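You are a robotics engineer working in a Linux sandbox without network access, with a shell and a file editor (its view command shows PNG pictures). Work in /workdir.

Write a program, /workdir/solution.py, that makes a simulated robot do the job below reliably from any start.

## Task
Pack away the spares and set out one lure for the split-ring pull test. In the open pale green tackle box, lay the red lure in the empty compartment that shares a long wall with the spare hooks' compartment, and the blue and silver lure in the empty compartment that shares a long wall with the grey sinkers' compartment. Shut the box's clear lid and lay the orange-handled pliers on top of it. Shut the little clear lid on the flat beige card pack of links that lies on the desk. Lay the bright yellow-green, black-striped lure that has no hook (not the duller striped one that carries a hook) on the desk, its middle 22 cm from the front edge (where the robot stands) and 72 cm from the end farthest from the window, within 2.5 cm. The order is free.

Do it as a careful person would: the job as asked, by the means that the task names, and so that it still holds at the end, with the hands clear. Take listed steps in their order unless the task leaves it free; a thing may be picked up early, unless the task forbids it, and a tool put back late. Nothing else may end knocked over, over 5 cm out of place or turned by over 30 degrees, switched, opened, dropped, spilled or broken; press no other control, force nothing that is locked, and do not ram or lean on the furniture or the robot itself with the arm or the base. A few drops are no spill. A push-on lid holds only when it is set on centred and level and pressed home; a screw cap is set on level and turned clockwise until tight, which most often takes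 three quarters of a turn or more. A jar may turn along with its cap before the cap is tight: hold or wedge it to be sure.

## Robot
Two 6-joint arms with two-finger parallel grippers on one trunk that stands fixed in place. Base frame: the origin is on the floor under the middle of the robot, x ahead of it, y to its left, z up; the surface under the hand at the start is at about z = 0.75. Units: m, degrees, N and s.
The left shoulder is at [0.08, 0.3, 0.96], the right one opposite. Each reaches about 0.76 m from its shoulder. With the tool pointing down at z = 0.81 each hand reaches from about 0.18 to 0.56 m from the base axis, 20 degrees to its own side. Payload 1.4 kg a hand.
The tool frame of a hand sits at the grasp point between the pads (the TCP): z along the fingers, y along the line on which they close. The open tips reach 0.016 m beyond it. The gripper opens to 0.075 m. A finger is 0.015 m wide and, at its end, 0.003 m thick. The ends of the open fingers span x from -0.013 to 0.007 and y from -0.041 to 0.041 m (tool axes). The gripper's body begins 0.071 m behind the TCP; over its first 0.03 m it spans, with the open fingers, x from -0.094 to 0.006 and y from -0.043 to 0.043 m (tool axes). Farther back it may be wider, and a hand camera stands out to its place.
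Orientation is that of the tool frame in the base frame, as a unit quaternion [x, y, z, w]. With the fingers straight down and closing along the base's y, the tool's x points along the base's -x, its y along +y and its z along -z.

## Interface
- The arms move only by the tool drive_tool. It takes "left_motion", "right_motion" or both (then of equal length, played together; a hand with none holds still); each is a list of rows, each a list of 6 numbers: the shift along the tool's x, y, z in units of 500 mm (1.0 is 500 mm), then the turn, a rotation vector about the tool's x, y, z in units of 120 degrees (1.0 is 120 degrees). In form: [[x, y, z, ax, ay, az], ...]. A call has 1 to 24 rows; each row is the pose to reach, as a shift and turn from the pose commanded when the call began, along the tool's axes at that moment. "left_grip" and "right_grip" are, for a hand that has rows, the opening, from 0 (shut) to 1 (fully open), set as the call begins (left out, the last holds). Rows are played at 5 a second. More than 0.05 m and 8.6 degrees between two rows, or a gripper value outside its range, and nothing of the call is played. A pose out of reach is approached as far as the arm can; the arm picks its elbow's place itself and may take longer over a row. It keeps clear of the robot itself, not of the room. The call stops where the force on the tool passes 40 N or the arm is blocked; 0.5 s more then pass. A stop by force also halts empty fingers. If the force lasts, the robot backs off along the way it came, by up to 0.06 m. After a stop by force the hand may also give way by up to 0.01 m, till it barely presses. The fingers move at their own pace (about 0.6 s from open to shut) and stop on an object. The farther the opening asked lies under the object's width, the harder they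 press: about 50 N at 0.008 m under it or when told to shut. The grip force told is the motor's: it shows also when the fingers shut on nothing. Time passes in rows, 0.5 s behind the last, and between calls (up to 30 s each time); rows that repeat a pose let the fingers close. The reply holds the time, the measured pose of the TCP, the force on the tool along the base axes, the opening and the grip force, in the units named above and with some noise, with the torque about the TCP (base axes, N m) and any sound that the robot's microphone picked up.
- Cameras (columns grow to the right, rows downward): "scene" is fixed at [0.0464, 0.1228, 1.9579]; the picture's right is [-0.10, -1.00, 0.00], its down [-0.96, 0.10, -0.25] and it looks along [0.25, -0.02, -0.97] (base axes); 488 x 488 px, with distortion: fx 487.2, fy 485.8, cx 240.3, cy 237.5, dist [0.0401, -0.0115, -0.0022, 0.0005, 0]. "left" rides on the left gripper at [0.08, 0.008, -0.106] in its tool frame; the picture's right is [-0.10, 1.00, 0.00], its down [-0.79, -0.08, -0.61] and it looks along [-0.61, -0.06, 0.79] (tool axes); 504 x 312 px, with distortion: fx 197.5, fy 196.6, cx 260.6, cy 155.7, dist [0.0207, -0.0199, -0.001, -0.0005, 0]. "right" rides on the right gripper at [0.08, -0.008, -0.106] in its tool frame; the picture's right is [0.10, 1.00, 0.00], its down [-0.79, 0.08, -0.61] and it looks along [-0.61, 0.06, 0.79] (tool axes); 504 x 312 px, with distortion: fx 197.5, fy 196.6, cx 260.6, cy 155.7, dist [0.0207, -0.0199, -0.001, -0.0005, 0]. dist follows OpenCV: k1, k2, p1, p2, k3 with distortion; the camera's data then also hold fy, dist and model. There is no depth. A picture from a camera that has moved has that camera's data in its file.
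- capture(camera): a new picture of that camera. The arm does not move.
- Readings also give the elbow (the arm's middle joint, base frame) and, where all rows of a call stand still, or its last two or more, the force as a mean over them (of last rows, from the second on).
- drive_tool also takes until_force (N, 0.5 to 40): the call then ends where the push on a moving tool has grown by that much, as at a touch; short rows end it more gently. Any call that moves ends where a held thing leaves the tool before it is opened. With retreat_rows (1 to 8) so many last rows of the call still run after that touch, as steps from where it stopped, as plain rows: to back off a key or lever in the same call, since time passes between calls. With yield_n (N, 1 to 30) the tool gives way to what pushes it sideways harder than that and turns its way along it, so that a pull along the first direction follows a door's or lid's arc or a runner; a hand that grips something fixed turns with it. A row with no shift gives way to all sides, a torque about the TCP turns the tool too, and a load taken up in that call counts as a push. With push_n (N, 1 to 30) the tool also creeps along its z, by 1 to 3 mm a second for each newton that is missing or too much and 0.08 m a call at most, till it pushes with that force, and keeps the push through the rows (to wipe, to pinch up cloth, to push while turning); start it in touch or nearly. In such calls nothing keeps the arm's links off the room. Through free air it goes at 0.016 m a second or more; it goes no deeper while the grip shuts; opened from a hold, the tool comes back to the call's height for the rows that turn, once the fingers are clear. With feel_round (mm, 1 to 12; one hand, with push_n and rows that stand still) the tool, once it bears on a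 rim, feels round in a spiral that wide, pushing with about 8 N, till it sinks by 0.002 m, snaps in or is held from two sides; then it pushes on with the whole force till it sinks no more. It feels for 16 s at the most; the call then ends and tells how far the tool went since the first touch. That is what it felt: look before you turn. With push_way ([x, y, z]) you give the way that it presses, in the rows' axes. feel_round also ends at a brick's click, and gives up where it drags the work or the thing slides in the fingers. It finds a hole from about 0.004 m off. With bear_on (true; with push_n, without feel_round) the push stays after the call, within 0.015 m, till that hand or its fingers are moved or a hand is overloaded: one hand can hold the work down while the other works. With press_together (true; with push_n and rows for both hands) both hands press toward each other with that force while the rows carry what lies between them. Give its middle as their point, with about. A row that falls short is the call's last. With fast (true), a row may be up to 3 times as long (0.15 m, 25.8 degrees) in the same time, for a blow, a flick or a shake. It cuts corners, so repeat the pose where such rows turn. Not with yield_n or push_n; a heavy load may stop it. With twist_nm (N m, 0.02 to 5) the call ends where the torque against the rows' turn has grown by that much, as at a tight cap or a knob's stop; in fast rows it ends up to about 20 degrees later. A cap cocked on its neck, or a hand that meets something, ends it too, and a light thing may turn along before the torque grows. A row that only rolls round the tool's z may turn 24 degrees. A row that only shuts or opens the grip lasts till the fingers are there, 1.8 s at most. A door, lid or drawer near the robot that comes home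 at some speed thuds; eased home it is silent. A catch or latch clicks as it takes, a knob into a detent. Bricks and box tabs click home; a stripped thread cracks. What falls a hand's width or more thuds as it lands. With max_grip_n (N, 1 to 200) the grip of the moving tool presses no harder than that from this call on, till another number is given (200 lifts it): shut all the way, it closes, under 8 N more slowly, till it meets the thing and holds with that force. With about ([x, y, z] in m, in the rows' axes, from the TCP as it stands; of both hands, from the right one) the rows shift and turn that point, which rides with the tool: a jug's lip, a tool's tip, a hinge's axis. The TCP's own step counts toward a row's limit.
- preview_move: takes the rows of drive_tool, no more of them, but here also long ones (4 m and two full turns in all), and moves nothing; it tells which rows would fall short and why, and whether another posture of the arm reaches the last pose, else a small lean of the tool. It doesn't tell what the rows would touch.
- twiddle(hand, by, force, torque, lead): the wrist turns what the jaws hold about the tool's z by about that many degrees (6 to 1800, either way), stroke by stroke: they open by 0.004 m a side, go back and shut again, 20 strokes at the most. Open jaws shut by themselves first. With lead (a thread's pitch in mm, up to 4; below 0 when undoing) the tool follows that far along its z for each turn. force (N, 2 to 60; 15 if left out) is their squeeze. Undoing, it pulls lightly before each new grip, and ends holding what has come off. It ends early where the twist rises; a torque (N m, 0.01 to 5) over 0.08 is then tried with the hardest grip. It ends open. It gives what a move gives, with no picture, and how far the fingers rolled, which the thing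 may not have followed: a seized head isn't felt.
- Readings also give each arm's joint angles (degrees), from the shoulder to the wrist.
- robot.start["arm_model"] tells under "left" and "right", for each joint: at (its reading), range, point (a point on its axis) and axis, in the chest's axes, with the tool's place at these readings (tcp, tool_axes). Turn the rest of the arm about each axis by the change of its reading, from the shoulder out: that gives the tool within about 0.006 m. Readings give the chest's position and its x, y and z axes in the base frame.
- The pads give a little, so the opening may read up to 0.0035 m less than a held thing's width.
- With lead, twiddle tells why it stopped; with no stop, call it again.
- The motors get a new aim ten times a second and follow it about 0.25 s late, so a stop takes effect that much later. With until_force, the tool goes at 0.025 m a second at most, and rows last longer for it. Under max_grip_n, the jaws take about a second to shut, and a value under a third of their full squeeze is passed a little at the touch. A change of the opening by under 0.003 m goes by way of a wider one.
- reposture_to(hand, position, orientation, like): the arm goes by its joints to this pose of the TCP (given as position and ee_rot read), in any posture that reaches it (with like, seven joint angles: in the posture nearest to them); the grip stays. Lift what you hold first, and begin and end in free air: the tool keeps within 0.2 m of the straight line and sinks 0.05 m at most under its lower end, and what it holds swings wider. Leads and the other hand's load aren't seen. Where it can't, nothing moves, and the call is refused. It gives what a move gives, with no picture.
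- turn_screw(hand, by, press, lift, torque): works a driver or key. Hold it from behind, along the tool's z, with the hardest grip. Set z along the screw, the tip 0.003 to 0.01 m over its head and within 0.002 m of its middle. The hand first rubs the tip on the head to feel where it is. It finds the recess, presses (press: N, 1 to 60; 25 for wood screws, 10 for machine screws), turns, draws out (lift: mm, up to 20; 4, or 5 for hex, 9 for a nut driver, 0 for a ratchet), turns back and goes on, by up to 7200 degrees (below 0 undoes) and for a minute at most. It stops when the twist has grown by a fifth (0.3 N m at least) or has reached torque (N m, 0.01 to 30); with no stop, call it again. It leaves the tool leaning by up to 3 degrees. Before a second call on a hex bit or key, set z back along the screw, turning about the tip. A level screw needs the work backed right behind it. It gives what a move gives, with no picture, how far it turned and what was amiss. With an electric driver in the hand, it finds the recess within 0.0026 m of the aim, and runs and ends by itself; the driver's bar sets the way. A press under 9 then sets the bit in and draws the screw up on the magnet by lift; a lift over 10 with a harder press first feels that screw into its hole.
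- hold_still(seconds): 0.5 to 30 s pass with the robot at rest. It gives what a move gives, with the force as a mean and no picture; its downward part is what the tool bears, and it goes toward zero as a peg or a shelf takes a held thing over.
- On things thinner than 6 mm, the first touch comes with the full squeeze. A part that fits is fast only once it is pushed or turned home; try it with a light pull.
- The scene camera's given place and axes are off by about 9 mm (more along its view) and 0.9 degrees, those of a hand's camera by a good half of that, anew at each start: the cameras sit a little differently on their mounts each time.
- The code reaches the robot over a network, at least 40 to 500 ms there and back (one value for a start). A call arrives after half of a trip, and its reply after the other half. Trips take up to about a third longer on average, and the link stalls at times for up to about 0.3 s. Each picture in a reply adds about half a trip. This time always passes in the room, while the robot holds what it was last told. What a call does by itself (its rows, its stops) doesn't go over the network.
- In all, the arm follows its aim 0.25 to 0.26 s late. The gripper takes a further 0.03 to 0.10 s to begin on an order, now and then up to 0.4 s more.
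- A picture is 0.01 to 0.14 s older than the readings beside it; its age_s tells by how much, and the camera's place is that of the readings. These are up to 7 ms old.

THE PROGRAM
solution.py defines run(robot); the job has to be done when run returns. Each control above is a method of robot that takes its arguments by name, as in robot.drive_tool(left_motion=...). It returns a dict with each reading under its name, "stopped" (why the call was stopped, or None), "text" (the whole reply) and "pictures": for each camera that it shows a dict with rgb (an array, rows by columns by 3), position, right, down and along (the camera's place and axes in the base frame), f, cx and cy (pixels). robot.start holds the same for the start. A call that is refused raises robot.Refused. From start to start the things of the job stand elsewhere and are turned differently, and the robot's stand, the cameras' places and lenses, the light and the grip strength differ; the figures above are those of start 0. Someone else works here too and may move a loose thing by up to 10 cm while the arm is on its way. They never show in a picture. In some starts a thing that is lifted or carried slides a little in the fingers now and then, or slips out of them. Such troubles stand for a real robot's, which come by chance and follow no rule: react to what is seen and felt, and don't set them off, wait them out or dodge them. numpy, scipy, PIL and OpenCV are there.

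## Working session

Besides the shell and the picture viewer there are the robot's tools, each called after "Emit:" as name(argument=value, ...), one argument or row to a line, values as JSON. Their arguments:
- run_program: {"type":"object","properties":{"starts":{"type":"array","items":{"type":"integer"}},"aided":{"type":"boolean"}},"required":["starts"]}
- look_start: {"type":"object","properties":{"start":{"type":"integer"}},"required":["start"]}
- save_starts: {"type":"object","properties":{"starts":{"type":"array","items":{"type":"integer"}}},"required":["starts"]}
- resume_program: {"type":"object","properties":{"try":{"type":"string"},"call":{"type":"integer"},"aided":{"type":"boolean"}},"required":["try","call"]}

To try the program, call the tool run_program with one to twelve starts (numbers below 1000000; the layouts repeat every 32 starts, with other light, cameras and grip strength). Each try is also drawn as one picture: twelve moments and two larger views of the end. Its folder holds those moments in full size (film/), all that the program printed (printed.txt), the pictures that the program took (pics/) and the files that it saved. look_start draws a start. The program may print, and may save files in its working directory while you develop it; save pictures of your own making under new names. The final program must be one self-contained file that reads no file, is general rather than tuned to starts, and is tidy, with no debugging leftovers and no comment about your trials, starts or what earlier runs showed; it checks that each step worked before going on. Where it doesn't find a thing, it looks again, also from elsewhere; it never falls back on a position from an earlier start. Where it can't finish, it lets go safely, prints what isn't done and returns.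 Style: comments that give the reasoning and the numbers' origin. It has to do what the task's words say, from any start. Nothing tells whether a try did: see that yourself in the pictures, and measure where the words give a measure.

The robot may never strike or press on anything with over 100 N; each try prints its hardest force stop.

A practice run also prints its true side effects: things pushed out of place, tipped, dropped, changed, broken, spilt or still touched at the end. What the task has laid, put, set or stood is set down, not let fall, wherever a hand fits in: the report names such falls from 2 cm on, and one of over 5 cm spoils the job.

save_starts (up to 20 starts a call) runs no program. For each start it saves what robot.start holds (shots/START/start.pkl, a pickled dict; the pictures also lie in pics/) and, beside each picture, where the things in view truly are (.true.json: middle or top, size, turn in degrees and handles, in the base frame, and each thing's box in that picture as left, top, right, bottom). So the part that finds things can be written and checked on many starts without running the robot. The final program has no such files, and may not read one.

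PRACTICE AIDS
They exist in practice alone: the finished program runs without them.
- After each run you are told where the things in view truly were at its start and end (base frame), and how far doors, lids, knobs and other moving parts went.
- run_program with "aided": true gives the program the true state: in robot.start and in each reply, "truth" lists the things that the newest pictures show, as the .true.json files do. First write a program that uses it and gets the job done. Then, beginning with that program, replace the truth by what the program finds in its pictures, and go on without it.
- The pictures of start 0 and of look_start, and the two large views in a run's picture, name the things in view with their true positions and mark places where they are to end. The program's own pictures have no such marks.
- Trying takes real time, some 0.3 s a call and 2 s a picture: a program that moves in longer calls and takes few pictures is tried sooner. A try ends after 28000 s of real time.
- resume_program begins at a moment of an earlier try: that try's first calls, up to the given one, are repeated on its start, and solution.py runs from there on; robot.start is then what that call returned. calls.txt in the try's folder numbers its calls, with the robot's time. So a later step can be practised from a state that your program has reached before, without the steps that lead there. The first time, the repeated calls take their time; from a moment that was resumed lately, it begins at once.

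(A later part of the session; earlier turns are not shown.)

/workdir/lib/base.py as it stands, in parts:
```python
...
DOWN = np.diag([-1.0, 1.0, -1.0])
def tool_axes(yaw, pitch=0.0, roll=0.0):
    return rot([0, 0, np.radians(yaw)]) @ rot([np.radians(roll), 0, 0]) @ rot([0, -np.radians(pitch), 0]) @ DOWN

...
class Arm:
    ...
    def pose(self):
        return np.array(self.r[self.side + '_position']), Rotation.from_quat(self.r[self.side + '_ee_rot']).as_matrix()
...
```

View /workdir/v/a.png

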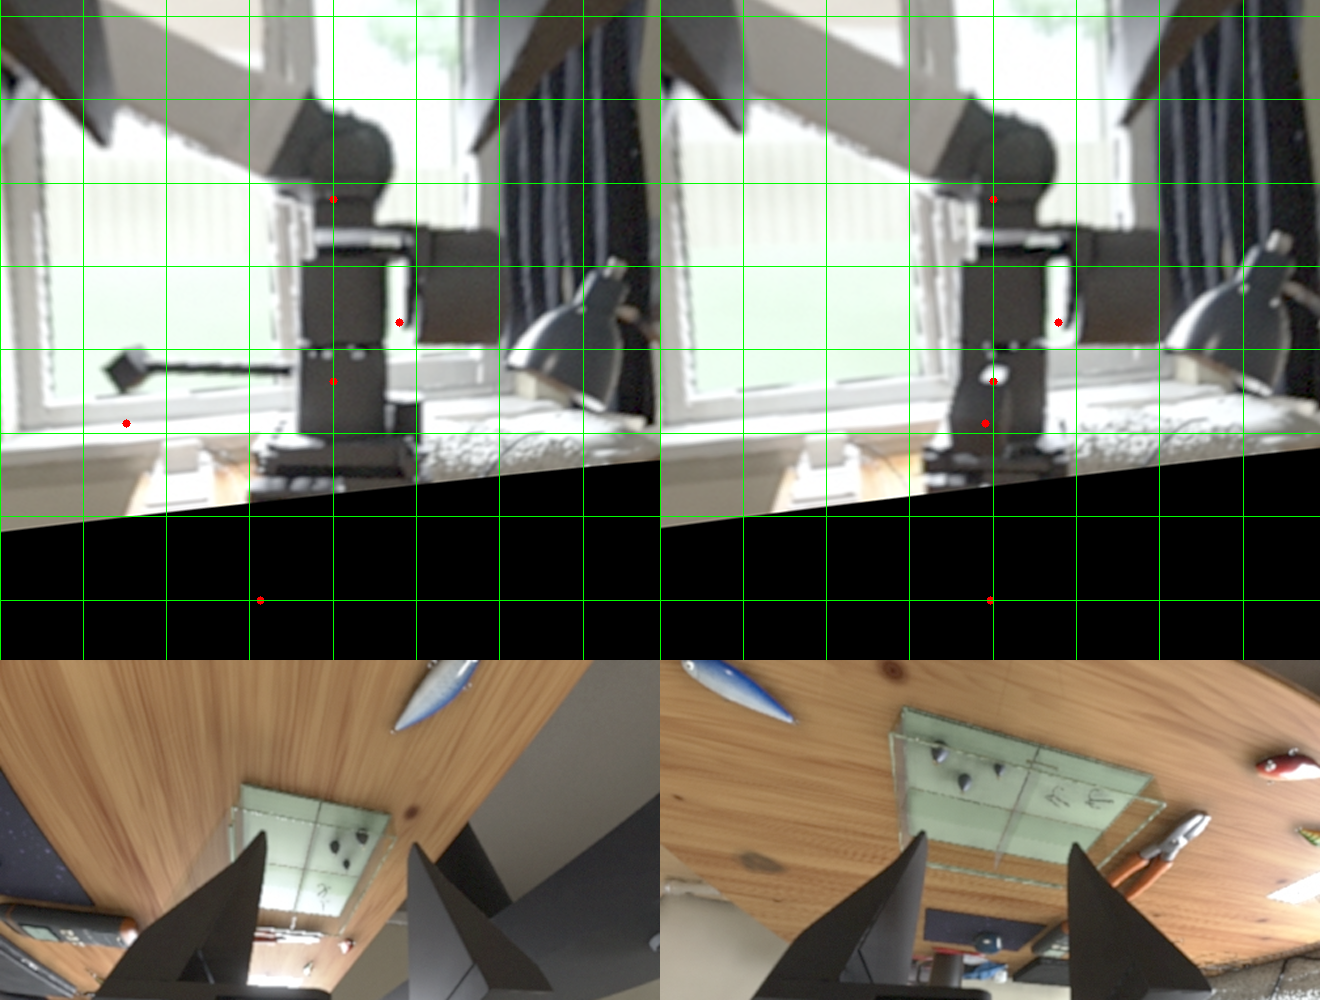

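```bash
cd /workdir; mkdir -p src; cat > src/10_geometry.py <<'E'
import cv2
import numpy as np
from scipy.spatial.transform import Rotation

# All lengths are in metres and all angles in radians; DEG turns degrees into radians.
DEG = np.pi / 180
UP = np.array([0.0, 0.0, 1.0])
DESK_Z = 0.75                           # from the task; the calibration takes up what it is off by
TOOL_DOWN = np.diag([-1.0, 1.0, -1.0])  # the tool's axes with the fingers straight down
TIP_Z = 0.016                           # the fingertips reach this far beyond the TCP
FULL_OPENING = 0.075


class Trouble(Exception):
    """A step could not be done as planned."""


# ---------------------------------------------------------------------------------------------
# Geometry
# ---------------------------------------------------------------------------------------------

def rot(vector):
    return Rotation.from_rotvec(vector).as_matrix()


def rotvec(matrix):
    return Rotation.from_matrix(matrix).as_rotvec()


def turn(axis, angle):
    """Rotation (or a stack of them) about the base's axis 0, 1 or 2."""
    return rot(np.multiply.outer(angle, np.eye(3)[axis]))


def apply(matrix, vector):
    return (matrix @ np.asarray(vector, float)[..., None])[..., 0]


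def transposed(matrix):
    return np.swapaxes(matrix, -1, -2)


def nearest_rotation(matrix):
    u, _, vt = np.linalg.svd(matrix)
    return u @ vt


def wrapped(angle, period=2 * np.pi):
    return (angle + period / 2) % period - period / 2


def tool_axes(yaw, pitch=0.0, roll=0.0):
    """Fingers down and the camera looking towards yaw; pitch swings the fingertips that way,
    roll swings them to the left of it."""
    return turn(2, yaw) @ turn(0, roll) @ turn(1, -np.asarray(pitch)) @ TOOL_DOWN


def search(cost, low, high, count=300, rounds=8, seeds=()):
    """Minimise a vectorised cost within bounds by differential evolution: (best, its cost).
    The costs here have several valleys (a hand can take a thing either way round), which a
    gradient method would not leave."""
    random = np.random.default_rng(0)
    low, high = np.asarray(low, float), np.asarray(high, float)
    tries = np.vstack([random.uniform(low, high, (2 * count, len(low))), *seeds])
    costs = cost(tries)
    for left in range(rounds, 0, -1):
        best = np.argsort(costs)[:6 + count * left // (6 * rounds)]
        a, b, c = tries[random.choice(best, (3, count))]
        noise = random.normal(size=a.shape) * (high - low) * 0.03 * left / rounds
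        new = np.clip(a + 0.5 * (b - c) + noise, low, high)
        tries, costs = np.vstack([tries[best], new]), np.r_[costs[best], cost(new)]
    return tries[np.argmin(costs)], costs.min()


class Chain:
    """The kinematics of one arm, for one posture or a stack of them."""

    JOINTS = [0, 1, 3, 4, 5, 6]  # the third of the seven readings is no joint

    def __init__(self, model, chest):
        self.home = np.radians(model["at"])[self.JOINTS]
        self.low, self.high = np.radians(model["range"])[self.JOINTS].T + [[3 * DEG], [-3 * DEG]]
        # The elbow is straight at a reading of 14 degrees. Near that, a millimetre of reach
        # takes many degrees of it.
        self.low[2] = 32 * DEG
        self.points = np.array(model["point"])[self.JOINTS] + chest
        axes = np.array(model["axis"])[self.JOINTS]
        self.axes = axes / np.linalg.norm(axes, axis=1, keepdims=True)
        self.crosses = [np.cross(np.eye(3), axis) for axis in self.axes]
        self.tcp = np.array(model["tcp"]) + chest
        self.tool = nearest_rotation(np.transpose(model["tool_axes"]))

    def forward(self, q):
        """TCP, tool axes, a point on each joint's axis, and these axes."""
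        angles = np.asarray(q) - self.home
        R, shift, points, axes = np.eye(3), np.zeros(angles.shape[:-1] + (3,)), [], []
        for j, cross in enumerate(self.crosses):
            a = angles[..., j, None, None]
            point = R @ self.points[j] + shift
            R = R @ (np.eye(3) + np.sin(a) * cross + (1 - np.cos(a)) * (cross @ cross))
            shift = point - R @ self.points[j]
            points.append(point)
            axes.append(R @ self.axes[j])
        return R @ self.tcp + shift, R @ self.tool, np.stack(points, -2), np.stack(axes, -2)

    def inverse(self, p, R, near=None):
        """Joint angles within their ranges for a pose, and how far they miss it (a radian counts
        as 0.2 m, the hand's length)."""
        p = np.broadcast_to(p, np.broadcast_shapes(np.shape(p), R.shape[:-1]))
        q = np.array(np.broadcast_to(self.home if near is None else near, p.shape[:-1] + (6,)))
        if near is None:
            away = p - self.points[0]
            q[..., 0] = np.arctan2(away[..., 1], away[..., 0]) * self.axes[0, 2]
            _, now, _, axes = self.forward(q)
            q[..., 5] += np.sum(rotvec(R @ transposed(now)) * axes[..., 5, :], -1)
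        for _ in range(9):
            q = np.clip(q, self.low, self.high)
            at, now, points, axes = self.forward(q)
            miss = np.concatenate([p - at, 0.2 * rotvec(R @ transposed(now))], -1)
            J = np.concatenate([np.cross(axes, at[..., None, :] - points), 0.2 * axes], -1)
            step = np.linalg.solve(J @ transposed(J) + 1e-4 * np.eye(6), J @ miss[..., None])
            q = q + np.clip(step[..., 0], -0.5, 0.5)
        return np.clip(q, self.low, self.high), np.linalg.norm(miss, axis=-1)

    def strain(self, q):
        """0 with every joint 10 degrees or more from its ends, 1 for each one at an end."""
        room = np.minimum(q - self.low, self.high - q)
        return np.sum(np.clip(1 - room / (10 * DEG), 0, None) ** 2, -1)


E
cat > src/20_views.py <<'E'
# ---------------------------------------------------------------------------------------------
# Pictures
# ---------------------------------------------------------------------------------------------

def blur(image, sigma):
    return cv2.GaussianBlur(np.asarray(image, np.float32), (0, 0), sigma)


def disc(radius):
    return cv2.getStructuringElement(cv2.MORPH_ELLIPSE, (2 * radius + 1, 2 * radius + 1))


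def morph(mask, operation, radius):
    return cv2.morphologyEx(mask.astype(np.uint8), operation, disc(radius)) > 0


class Sheet:
    """A grid of square cells on a level plane: rows run along its x, columns along its y."""

    def __init__(self, centre, size, cell, yaw=0.0):
        self.cell = cell
        self.shape = tuple(int(round(s / cell)) for s in size)
        self.steps = turn(2, yaw)[:, :2].T * cell
        self.corner = np.asarray(centre, float) - (np.array(self.shape) - 1) / 2 @ self.steps

    def points(self, cells):
        return self.corner + np.asarray(cells) @ self.steps

    def cells(self, points):
        return (points - self.corner) @ self.steps.T / self.cell ** 2

    def everywhere(self):
        return self.points(np.moveaxis(np.indices(self.shape), 0, -1))

    def read(self, image, points):
        """The image's values at points (rows by columns by 3), 0 outside it."""
        at = self.cells(points).astype(np.float32)
        return cv2.remap(np.asarray(image, np.float32), at[..., 1], at[..., 0], cv2.INTER_LINEAR)


class View:
    """A picture, freed of its lens's distortion at twice the size, and its camera's pose."""

    def __init__(self, picture):
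        rgb = np.asarray(picture["rgb"])
        K = np.array([[picture["f"], 0, picture["cx"]],
                      [0, picture.get("fy", picture["f"]), picture["cy"]], [0, 0, 1]])
        self.K = np.array([[2, 0, 0.5], [0, 2, 0.5], [0, 0, 1]]) @ K
        source = cv2.initUndistortRectifyMap(
            K, np.asarray(picture.get("dist", np.zeros(5)), float), None, self.K,
            (2 * rgb.shape[1], 2 * rgb.shape[0]), cv2.CV_32FC1)
        self.rgb = cv2.remap(rgb, *source, cv2.INTER_CUBIC)
        self.clear = cv2.remap(np.ones(rgb.shape[:2], np.uint8), *source, cv2.INTER_NEAREST)
        self.p = np.array(picture["position"], float)
        self.R = nearest_rotation(np.transpose([picture[k] for k in ("right", "down", "along")]))

    def move(self, change):
        """Shift the camera by change[:3] and turn it by change[3:] (base axes)."""
        self.p, self.R = self.p + change[:3], rot(change[3:]) @ self.R

    def project(self, points):
        seen = (points - self.p) @ self.R @ self.K.T
        return seen[..., :2] / np.maximum(seen[..., 2:], 1e-3)

    def rays(self, pixels):
        pixels = np.asarray(pixels, float)
        rays = np.concatenate([pixels, np.ones_like(pixels[..., :1])], -1)
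        rays = rays @ np.linalg.inv(self.K).T @ self.R.T
        return rays / np.linalg.norm(rays, axis=-1, keepdims=True)

    def on_level(self, pixels, z):
        rays = self.rays(pixels)
        return self.p + rays * (z - self.p[2]) / np.minimum(rays[..., 2:], -1e-3)

    def hide(self, corners, margin):
        """Mark as hidden what lies behind the convex body with these corners."""
        outline = cv2.convexHull(np.clip(self.project(corners), -5000, 5000).astype(np.int32))
        cv2.fillConvexPoly(self.clear, outline, 0)
        cv2.polylines(self.clear, [outline], True, 0, 2 * margin)

    def flatten(self, sheet, image):
        """The image as it falls on the sheet."""
        to_camera = self.R.T @ np.transpose([*sheet.steps[::-1], sheet.corner - self.p])
        flat = cv2.warpPerspective(image, self.K @ to_camera, sheet.shape[::-1],
                                   flags=cv2.INTER_LINEAR | cv2.WARP_INVERSE_MAP)
        rows, columns = np.ogrid[:sheet.shape[0], :sheet.shape[1]]
        flat[to_camera[2, 0] * columns + to_camera[2, 1] * rows + to_camera[2, 2] < 0.02] = 0
        return flat

    def drift(self, points):
        """How the desk points seen at fixed pixels move (x, y) for each part of a move()."""
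        away = points - self.p
        moved = np.concatenate([np.broadcast_to(np.eye(3), (len(away), 3, 3)),
                                transposed(np.cross(np.eye(3), away[:, None]))], -1)
        return moved[:, :2] - (away[:, :2] / away[:, 2:])[..., None] * moved[:, 2:]

    def read_colours(self):
        """Colours as log ratios, which shading leaves alone: red over green and green over blue.
        The cameras' colour casts are taken out by way of the desk's wood, which fills most of
        every picture."""
        r, g, b = np.moveaxis(np.log(blur(self.rgb, 1.0) + 6), -1, 0)
        red, yellow = r - g, g - b
        brown = (self.clear > 0) & (red > 0.2) & (red < 0.8) & (yellow > 0.3) & (r > 3.6)
        if brown.mean() < 0.02:
            raise Trouble("the camera does not see the desk")
        self.wood_colour = np.median(red[brown]), np.median(yellow[brown])
        self.red, self.yellow = red, yellow
        self.light = g - np.median(g[brown])
        self.grey = np.log(self.rgb[..., :2].mean(-1, dtype=np.float32) + 8)
        wood = ((red > 0.12) & (yellow > 0.15) & (red < self.wood_colour[0] + 0.22)
                & (self.light > -1.1) & (self.rgb.max(-1) < 253))
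        wood = morph(wood, cv2.MORPH_CLOSE, 2) & (self.clear > 0)
        self.wood = morph(wood, cv2.MORPH_ERODE, 3)


E
cat > src/30_calibration.py <<'E'
# ---------------------------------------------------------------------------------------------
# Calibration on the desk's grain
#
# The hands lie degrees from where they are read, and the scene camera a centimetre or two.
# The scene picture of the wood's grain serves as a map, each hand picture is fitted to it, and
# a Kalman filter explains the fitted poses by the errors of the joints and the cameras.
# ---------------------------------------------------------------------------------------------

MAP_CENTRE, MAP_SIZE = (0.58, 0.0, DESK_Z), (0.768, 1.44)  # all of the desk that the hands see
MAP = Sheet(MAP_CENTRE, MAP_SIZE, 0.002)                   # about the scene camera's resolution
FINE_MAP = Sheet(MAP_CENTRE, MAP_SIZE, 0.001)


def grain(view):
    """The wood's grain on MAP with unit contrast, and where it is seen."""
    size = MAP.shape[::-1]
    grey = cv2.resize(view.flatten(FINE_MAP, view.grey), size, interpolation=cv2.INTER_AREA)
    seen = view.flatten(MAP, view.wood.astype(np.float32)) > 0.99
    # Seen flatter than 27 degrees, the grain is lost in blur and sheen.
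    away = MAP.everywhere() - view.p
    seen = np.float32(seen & (np.hypot(away[..., 0], away[..., 1]) < -2 * away[..., 2]))

    def smooth(image, sigma):
        return blur(image * seen, sigma) / (blur(seen, sigma) + 1e-4)

    band = (smooth(grey, 0.9) - smooth(grey, 4)) * seen  # drops pixel noise and soft shadows
    return np.clip(band / np.sqrt(smooth(band ** 2, 8) + 1e-4), -4, 4), seen


class DeskMap:
    """The grain as the scene camera saw it."""

    def __init__(self, view):
        self.view = view
        self.redraw()

    def redraw(self):
        self.grain, self.seen = grain(self.view)

    def rough_fit(self, view, covariance):
        """Move the view to where most patches of its grain match, within 3 sigma of its pose."""
        patch, reach = 24, 30
        own, seen = grain(view)
        padded = np.pad(self.grain, reach)
        scores, centres = [], []
        for r in range(0, MAP.shape[0] - patch, 16):
            for c in range(0, MAP.shape[1] - patch, 16):
                if seen[r:r + patch, c:c + patch].mean() > 0.5:
                    around = padded[r:r + patch + 2 * reach, c:c + patch + 2 * reach]
                    score = cv2.matchTemplate(around, own[r:r + patch, c:c + patch], cv2.TM_CCORR)
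                    scores.append(np.maximum(score / patch ** 2, 0) ** 2)
                    centres.append((r + patch / 2, c + patch / 2))
        if len(scores) < 4:
            return
        scores = np.array([blur(s, 1.0) + 2 * blur(s, 3.0) for s in scores])
        root = np.linalg.cholesky(covariance)
        drift = view.drift(MAP.points(centres)) @ root / MAP.cell

        def cost(sigmas):
            shifts = np.clip(np.rint(drift @ sigmas.T).astype(int) + reach, 0, 2 * reach)
            found = scores[np.arange(len(scores))[:, None], shifts[:, 0], shifts[:, 1]]
            return 0.002 * np.sum(sigmas ** 2, 1) - found.mean(0)

        view.move(root @ search(cost, [-3] * 6, [3] * 6, 2500, 14)[0])

    def fine_fit(self, view, covariance):
        """Move the view by Lucas-Kanade steps till its grain lies on the map's. Returns the
        pose's information matrix and how the pose follows the scene camera's, or None if the
        grain does not match."""
        patch = 12
        prior, moved = np.linalg.inv(covariance), np.zeros(6)
        for _ in range(10):
            own, seen = grain(view)
            both = morph(seen * self.seen, cv2.MORPH_ERODE, 1)

            def summed(image):
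                return (image * both).reshape(MAP.shape[0] // patch, patch, -1, patch).sum((1, 3))

            used = summed(1) > 0.3 * patch ** 2
            if used.sum() < 25:
                return None
            slopes, error = np.gradient((own + self.grain) / 2, MAP.cell), own - self.grain
            match = summed(own * self.grain)[used] / np.sqrt(
                summed(own ** 2)[used] * summed(self.grain ** 2)[used] + 1e-6)
            # After the smoothing, some 15 cells share their noise.
            weight = np.clip(match - 0.3, 0, 1) / (summed(error ** 2)[used] / summed(1)[used] + 0.1) / 15
            sure = np.array([[summed(a * b)[used] * weight for a in slopes] for b in slopes]).T
            pull = np.array([summed(a * error)[used] * weight for a in slopes]).T
            points = MAP.points((np.argwhere(used) + 0.5) * patch)
            drift = view.drift(points)
            information = np.sum(transposed(drift) @ sure @ drift, 0)
            step = np.linalg.solve(information + prior,
                                   np.einsum("nia,ni->a", drift, pull) - prior @ moved)
            view.move(step)
            moved += step
            if np.abs(drift @ step).mean() < 0.00004:
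                break
        # Grain that matches correlates by 0.8 to 0.9, chance by less than 0.4.
        if np.median(match) < 0.6:
            return None
        coupling = np.sum(transposed(drift) @ sure @ self.view.drift(points), 0)
        return information, np.linalg.solve(information + prior, coupling)


def finger_tip_pixels(views, expected):
    """Where the open fingers end in the picture, or None for a tip that is not plain to see. The
    fingers stay put in the picture while the desk passes by, so the median leaves them dark on
    an even ground."""
    image = np.median([v.rgb[..., 0] / np.median(v.rgb[..., 0][v.wood]) for v in views], 0)
    tips = []
    for u, v in np.rint(expected).astype(int):
        window = blur(image[v - 45:v + 75, u - 60:u + 60], 0.8)
        dark, ground = np.percentile(window[-25:], 10), np.median(window[:45])
        _, labels, stats, _ = cv2.connectedComponentsWithStats(np.uint8(window < (dark + ground) / 2))
        finger = 1 + np.argmax(stats[1:, cv2.CC_STAT_AREA]) if len(stats) > 1 else -1
        rows, columns = np.nonzero(labels == finger)
        if dark > 0.6 * ground or len(rows) < 300 or rows.min() == 0:
            tips.append(None)
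            continue
        end = rows < rows.min() + 8
        tips.append(np.array([u - 60 + columns[end].mean(), v - 45 + rows[end].mean()])
                    if 30 < end.sum() < 150 else None)
    return tips


class Calibration:
    """The state: the scene camera's pose error, then for each arm its joints' offsets, their give
    under the hand's weight, their play, the hand camera's mounting error and the arm's height."""

    # Spreads: the task's figures for the cameras; 2 to 6 degrees at the hand, most of it from the
    # light wrist.
    SCENE = [0.008, 0.008, 0.02] + [0.7 * DEG] * 3
    ARM = np.r_[np.array([0.8, 0.8, 0.8, 3, 2, 2]) * DEG,
                np.array([0.01, 1, 1, 4, 4, 4]) * DEG,
                np.array([0.01, 0.01, 0.01, 0.4, 0.4, 0.4]) * DEG,
                [0.004] * 3, [0.4 * DEG] * 3, 0.003]
    JOINT_NOISE = 0.15 * DEG  # what backlash and friction leave unexplained in each picture

    def __init__(self, chains):
        self.chains = chains
        self.parts = {side: 6 + i * len(self.ARM) + np.arange(len(self.ARM))
                      for i, side in enumerate(chains)}
        self.x = np.zeros(6 + 2 * len(self.ARM))
        self.P = np.diag(np.r_[self.SCENE, self.ARM, self.ARM] ** 2)
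        self.map = None

    def joint_terms(self, side, q):
        """What offset, give and play are multiplied by: 1, the lever of the hand's weight about
        the joint, and the side on which that weight takes up the play."""
        p, R, points, axes = self.chains[side].forward(q)
        weight_at = p + R @ [-0.035, 0, -0.1]
        lever = np.sum(axes * np.cross(weight_at[..., None, :] - points, -UP), -1)
        return np.stack([np.ones_like(lever), lever, np.tanh(lever / 0.01)], -2)

    def joint_error(self, side, q):
        return np.sum(self.joint_terms(side, q) * self.x[self.parts[side][:18]].reshape(3, 6), -2)

    def corrected(self, side, q, p, R):
        """The true pose of something on the hand that is read at (p, R) with joint readings q."""
        read_p, read_R = self.chains[side].forward(q)[:2]
        true_p, true_R = self.chains[side].forward(q + self.joint_error(side, q))[:2]
        change = true_R @ read_R.T
        return true_p + change @ (p - read_p) + UP * self.x[self.parts[side][24]], change @ R

    def command(self, side, q):
        """The pose to ask for, so that the hand truly comes to where the chain has it at q."""
        readings = q - self.joint_error(side, q - self.joint_error(side, q))
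        p, R = self.chains[side].forward(readings)[:2]
        return p - UP * self.x[self.parts[side][24]], R

    def mounted(self, side, p, R):
        mount = self.x[self.parts[side][18:24]]
        return p + R @ mount[:3], R @ rot(mount[3:])

    def expect(self, side, q, p, R):
        """The true pose of the hand camera that is read at (p, R), its slopes against the state,
        and the covariance of what the state does not explain."""
        p, R = self.mounted(side, *self.corrected(side, q, p, R))
        _, _, points, axes = self.chains[side].forward(q)
        by_joint = np.hstack([np.cross(axes, p - points), axes]).T
        slopes = np.zeros((6, len(self.x)))
        slopes[:, self.parts[side]] = np.hstack(
            [by_joint * term for term in self.joint_terms(side, q)]
            + [np.kron(np.eye(2), R), np.eye(6)[:, 2:3]])
        noise = by_joint @ by_joint.T * self.JOINT_NOISE ** 2 + np.eye(6) * 0.0005 ** 2
        return p, R, slopes, noise

    def update(self, miss, slopes, noise):
        """A Kalman step; a reading over 3 sigma off is trusted less. Returns those sigmas."""
        spread = slopes @ self.P @ slopes.T
        sigmas = np.sqrt(miss @ np.linalg.solve(spread + noise, miss) / len(miss))
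        gain = np.linalg.solve(spread + noise * max(1, sigmas / 3) ** 2, slopes @ self.P).T
        self.x += gain @ miss
        self.P -= gain @ slopes @ self.P
        self.P = (self.P + self.P.T) / 2
        self.map.view.move(gain[:6] @ miss)
        self.map.redraw()
        return sigmas

    def locate(self, side, q, view):
        """Give a hand picture its true pose and learn from it. Where the grain does not match, the
        pose is the one that the state expects, and the answer is False."""
        read = view.p, view.R
        p, R, slopes, noise = self.expect(side, q, *read)
        view.p, view.R = p, R
        slopes[:, :6] = -np.eye(6)  # near enough, the map's errors move the view with them
        slopes[:3, 3:6] = np.cross(np.eye(3), self.map.view.p - [*p[:2], DESK_Z]).T
        covariance = slopes @ self.P @ slopes.T + noise
        fit = self.map.fine_fit(view, 9 * covariance) if np.trace(covariance[3:, 3:]) < (2 * DEG) ** 2 else None
        if fit is None:
            view.p, view.R = p, R
            self.map.rough_fit(view, covariance + 9 * noise)
            fit = self.map.fine_fit(view, 9 * covariance)
        if fit is None:
            view.p, view.R = p, R
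            return False
        information, follows = fit
        slopes[:, :6] = -follows
        before = self.x[:6].copy()
        self.last = np.r_[view.p - p, rotvec(view.R @ R.T)]
        self.sigmas = self.update(self.last, slopes,
                                  noise + 2 * np.linalg.inv(information + np.eye(6)))
        view.move(follows @ (self.x[:6] - before))
        return True

    def see_finger_tips(self, side, views, tips, p, R):
        """Learn the camera's mounting from where it sees the tips. Tips and the camera's read pose
        (p, R) are in the tool's frame."""
        K = views[0].K

        def pixels(points):
            at, axes = self.mounted(side, p, R)
            seen = (points - at) @ axes
            return seen, (seen / seen[:, 2:] @ K.T)[:, :2]

        self.tips = finger_tip_pixels(views, pixels(tips)[1])
        for tip, found in zip(tips, self.tips):
            if found is not None:
                (seen,), (expected,) = pixels(tip[None])
                by_point = K[:2, :2] @ np.c_[np.eye(2), -seen[:2] / seen[2]] / seen[2]
                slopes = np.zeros((2, len(self.x)))
                slopes[:, self.parts[side][18:24]] = by_point @ np.c_[-np.eye(3), np.cross(np.eye(3), seen)]
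                self.update(found - expected, slopes, np.diag([1.0, 2.0]) ** 2)


E
cat > src/50_planning.py <<'E'
# ---------------------------------------------------------------------------------------------
# Room to move
# ---------------------------------------------------------------------------------------------

def finger_corners(opening, side, z):
    """The corners of a finger's cross-sections at z (tool frame). The task gives the fingers' ends;
    the taper is as the hand cameras show it."""
    z = np.asarray(z, float)
    back = np.interp(-z, [-TIP_Z, 0.0, 0.042, 0.06], [-0.008, -0.016, -0.057, -0.07])
    thick = np.interp(-z, [-TIP_Z, 0.012, 0.056], [0.003, 0.007, 0.025])
    return np.array([np.stack([x + 0 * z, side * (opening / 2 + t + 0 * z), z], -1)
                     for t in (thick, 0) for x in (0.007, back)])


def hand_spheres(opening, spacing):
    """The hand as spheres (x, y, z, radius) in the tool's frame: fingers, rail, motors, camera."""
    spheres = []
    for side in (-1, 1):
        front, back = finger_corners(opening, side, np.arange(TIP_Z, -0.072, -spacing))[:2]
        spheres += [(*point, 0.0) for point in np.vstack([front, back, (front + back) / 2])]
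    spheres += [(x, y, -0.086, 0.016) for x in np.linspace(-0.082, -0.006, 4)
                for y in np.linspace(-0.032, 0.032, 4)]
    spheres += [(-0.044, 0, z, 0.032) for z in (-0.12, -0.15, -0.18, -0.21)]
    spheres += [(x, 0, -0.108, 0.01) for x in np.linspace(-0.005, 0.055, 4)]
    return np.array(spheres + [(0.083, 0, -0.108, 0.019)])


def arm_spheres(chain, q, on_hand):
    """Centres and radii of the spheres on the hand, the wrist and the forearm in postures q."""
    p, R, points, axes = chain.forward(q)
    centres = [p[..., None, :] + on_hand[:, :3] @ transposed(R)]
    # The wrist's middle motor, 64 mm thick, stands out 0.1 m from the hand's axis, away from the
    # shoulder. It is level with the top of the open lid when the fingers are down in the box.
    crossing = p + R @ [-0.044, 0, -0.167]
    out = axes[..., 4, :] * np.sign(chain.axes[4, 0])
    frame = np.stack([out, axes[..., 3, :], np.cross(out, axes[..., 3, :])], -2)
    motor = np.array([(along, 0.022 * np.cos(a), 0.022 * np.sin(a))
                      for along in (0.05, 0.07, 0.092) for a in np.arange(8) * np.pi / 4])
    centres.append(crossing[..., None, :] + motor @ frame)
    share = np.linspace(0, 0.6, 4)[:, None]
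    centres.append(points[..., 3:4, :] * (1 - share) + points[..., 2:3, :] * share)
    radii = np.r_[on_hand[:, 3], np.full(len(motor), 0.013), np.full(len(share), 0.04)]
    return np.concatenate(centres, -2).astype(np.float32), radii.astype(np.float32)


class Block:
    """A cuboid in the way, with a cuboid hollow in it (a Block too) if one is given."""

    def __init__(self, centre, axes, size, hollow=None):
        self.centre, self.axes = np.float32(centre), np.float32(axes)
        self.half, self.hollow = np.float32(size) / 2, hollow

    def distance(self, points):
        x, y, z = np.moveaxis(np.abs((points - self.centre) @ self.axes) - self.half, -1, 0)
        outside = np.sqrt(np.maximum(x, 0) ** 2 + np.maximum(y, 0) ** 2 + np.maximum(z, 0) ** 2)
        own = outside + np.minimum(np.maximum(np.maximum(x, y), z), 0)
        return own if self.hollow is None else np.maximum(own, -self.hollow.distance(points))


def clearance(chain, q, on_hand, blocks, floor=DESK_Z):
    """The least gap between the arm and the blocks or the floor level. Towards the wrist a few
    millimetres are taken off, as the hand's tilt is less sure than its fingertips' place."""
    centres, radii = arm_spheres(chain, q, on_hand)
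    gaps = centres[..., 2] - np.float32(floor)
    for block in blocks:
        gaps = np.minimum(gaps, block.distance(centres))
    return np.min(gaps - radii - np.float32(0.004) * (radii > 0.009), -1)


def short_of(gap, wanted):
    """A cost: 0 with the wanted gap or more, 1 with none, and rising further from there."""
    lack = np.clip(1 - gap / wanted, 0, None)
    return np.where(lack < 1, lack ** 2, 2 * lack - 1)


def find_route(chain, start, end, on_hand, blocks, floor, margin, keep_low):
    """Postures from start to end that keep the margin from the blocks, or as much of it as the
    two ends have. The route is a straight line in joint space, bent by two Bezier handles."""
    t = np.linspace(0, 1, 36)[:, None]
    bends = np.hstack([3 * t * (1 - t) ** 2, 3 * t ** 2 * (1 - t)])
    # Swing; shoulder and elbow, each with the wrist keeping the hand's pitch; the pitch itself.
    ways = np.array([[1, 0, 0, 0, 0, 0], [0, 1, 0, -1, 0, 0], [0, 0, 1, -1, 0, 0], [0, 0, 0, 1, 0, 0]])
    low, high = (f([start, end, limit], 0) for f, limit in ((np.min, chain.low), (np.max, chain.high)))
    at_ends = clearance(chain, np.array([start, end]), on_hand, blocks, floor)

    def postures(handles):
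        return np.clip(start + t * (end - start) + bends @ handles.reshape(-1, 2, 4) @ ways, low, high)

    def judge(handles):
        q = postures(handles)
        p = chain.forward(q)[0]
        way = np.cumsum(np.linalg.norm(np.diff(p, axis=1, prepend=p[:, :1]), axis=-1), 1)
        wanted = np.minimum(margin, np.minimum(at_ends[0] + 0.15 * way,
                                               at_ends[1] + 0.15 * (way[:, -1:] - way)) - 0.002)
        lack = np.maximum(wanted - clearance(chain, q, on_hand, blocks, floor), 0)
        # The trunk and the arms' beam fill the room behind x = 0.12.
        lack += np.maximum(min(0.2, p[0, 0, 0], p[0, -1, 0]) - 0.03 - p[..., 0], 0)
        effort = way[:, -1] + 0.1 * np.abs(np.diff(q, axis=1)).sum((1, 2))
        height = 5 * p[..., 2].mean(1) if keep_low else 0
        return lack.max(1), effort + height + 40 * lack.max(1) + 100 * lack.mean(1)

    handles = np.zeros(8)
    if judge(handles)[0][0] > 0:
        limit = np.tile([0.7, 1.0, 1.2, 0.7], 2)
        lifts = np.outer([0, 0.15, 0.3, 0.5, 0.8], [0, -0.7, -0.3, -0.2] * 2)
        for count, rounds in ((50, 10), (150, 16)):
            handles = search(lambda h: judge(h)[1], -limit, limit, count, rounds, [lifts, handles])[0]
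            if judge(handles)[0][0] < 0.003:
                break
        if judge(handles)[0][0] > 0.6 * margin:
            raise Trouble("no free route for the hand")
    return postures(handles)[0]


E
cat > ld.py <<'E'
import glob
for _f in sorted(glob.glob('/workdir/src/*.py')): exec(compile(open(_f).read(),_f,'exec'))
import pickle,time,sys,os,json
np.set_printoptions(linewidth=200,suppress=True,precision=3)
def load(s): return pickle.load(open(f'/workdir/shots/{s}/start.pkl','rb'))
def truth(s):
    T={}
    for c in ['scene','left','right']:
        for t in json.load(open(f'/workdir/shots/{s}/pics/000_{c}.true.json'))['things']: T[t['name']]=t
    return T
def chains(st): return {s:Chain(st['arm_model'][s],np.array(st['chest position'])) for s in('left','right')}
E
cat > t1.py <<'E'
exec(open('ld.py').read())
D=pickle.load(open('runs/004_start0/log.pkl','rb'));L=D['log']
ch=chains(D['start']); cal=Calibration(ch)
sv=View(L[0]['pic']); sv.read_colours(); cal.map=DeskMap(sv)
for i in [1,2,3,4,31,32,33,34,5,6,7,8,35,36,37,38,9,10,39,40]:
    t=time.time(); e=L[i]; s=e['side']; v=View(e['pic']); v.read_colours()
    q=np.radians(e['read'][s+'_joint angles'])[Chain.JOINTS]
    ok=cal.locate(s,q,v)
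    print(i,ok,np.round(1000*cal.last[:3],1),np.round(cal.last[3:]/DEG,2),'%.1f'%cal.sigmas,np.round(1000*cal.x[:3],1),'%.1fs'%(time.time()-t))
E
python3 t1.py
```

```text
1 True [ 3.5 -0.5 -6.1] [ 0.02  2.   -0.13] 0.5 [-1.9  1.2  7.8] 1.9s
2 True [-1.5 -6.8 -3.9] [-0.63  0.18 -0.21] 0.8 [-2.   1.4 18.3] 1.6s
3 True [-0.1  0.3 -0.8] [ 0.56 -0.45  0.02] 0.5 [-1.7  0.6 18.7] 1.7s
4 True [ 0.2  0.3 -0.5] [ 0.31  0.04 -0.05] 0.5 [-1.8  1.4 17.8] 1.0s
31 True [-4.3  6.1 -2.8] [ 0.27  3.39 -0.64] 0.6 [-1.6  1.  15.6] 1.8s
32 True [-1.3  3.4  0.6] [0.46 0.09 0.03] 0.7 [-1.6  0.5 13.5] 1.2s
33 True [ 2.1  2.  -0.4] [ 0.69 -0.21 -0.24] 0.7 [-2.5 -1.6 15.2] 1.6s
34 True [-1.1 -1.6 -1.1] [-0.51  0.13 -0.35] 0.9 [-2.6 -2.8 17.2] 1.6s
5 True [ 0.7 -2.3 -1.4] [ 0.07  0.13 -0.12] 0.6 [-2.  -4.  17.6] 0.8s
6 True [-2.  -0.  -1.7] [-0.55 -0.2  -0.29] 1.3 [ 1.4 -4.4 18.3] 1.7s
7 True [ 0.8 -0.1  0.6] [-0.04 -0.44  0.17] 0.7 [ 0.6 -4.3 18.5] 1.1s
8 True [ 0.3 -0.3 -0.1] [-0.41  0.15 -0.19] 0.9 [ 0.4 -4.6 18.1] 1.6s
35 True [ 1.  -1.   2.1] [-0.45  0.21  0.01] 0.9 [-0.1 -5.1 17.6] 1.4s
36 True [-0.   0.6 -0.5] [-0.1  -0.16  0.05] 0.4 [-0.2 -5.7 17.6] 0.7s
37 True [ 0.  -0.2 -0.6] [-0.02 -0.11 -0.23] 0.5 [-0.  -5.9 17.7] 1.2s
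38 True [ 0.4 -0.8  0.6] [-0.34  0.02 -0.33] 0.9 [-0.2 -6.2 16.9] 1.3s
9 True [-0.3 -0.5 -0.1] [ 0.04  0.23 -0.23] 0.6 [-0.6 -6.3 16.9] 1.1s
10 True [-0.4 -0.2  0.4] [ 0.14 -0.06  0.02] 0.4 [-1.1 -6.2 16.6] 1.0s
39 True [-0.  -0.1 -0.7] [-0.3  -0.23 -0.16] 0.9 [-0.8 -6.7 17.4] 1.1s
40 True [ 0.6  1.1 -1.4] [-0.29 -0.1   0.18] 1.1 [ 0.  -6.8 17.2] 0.9s
```

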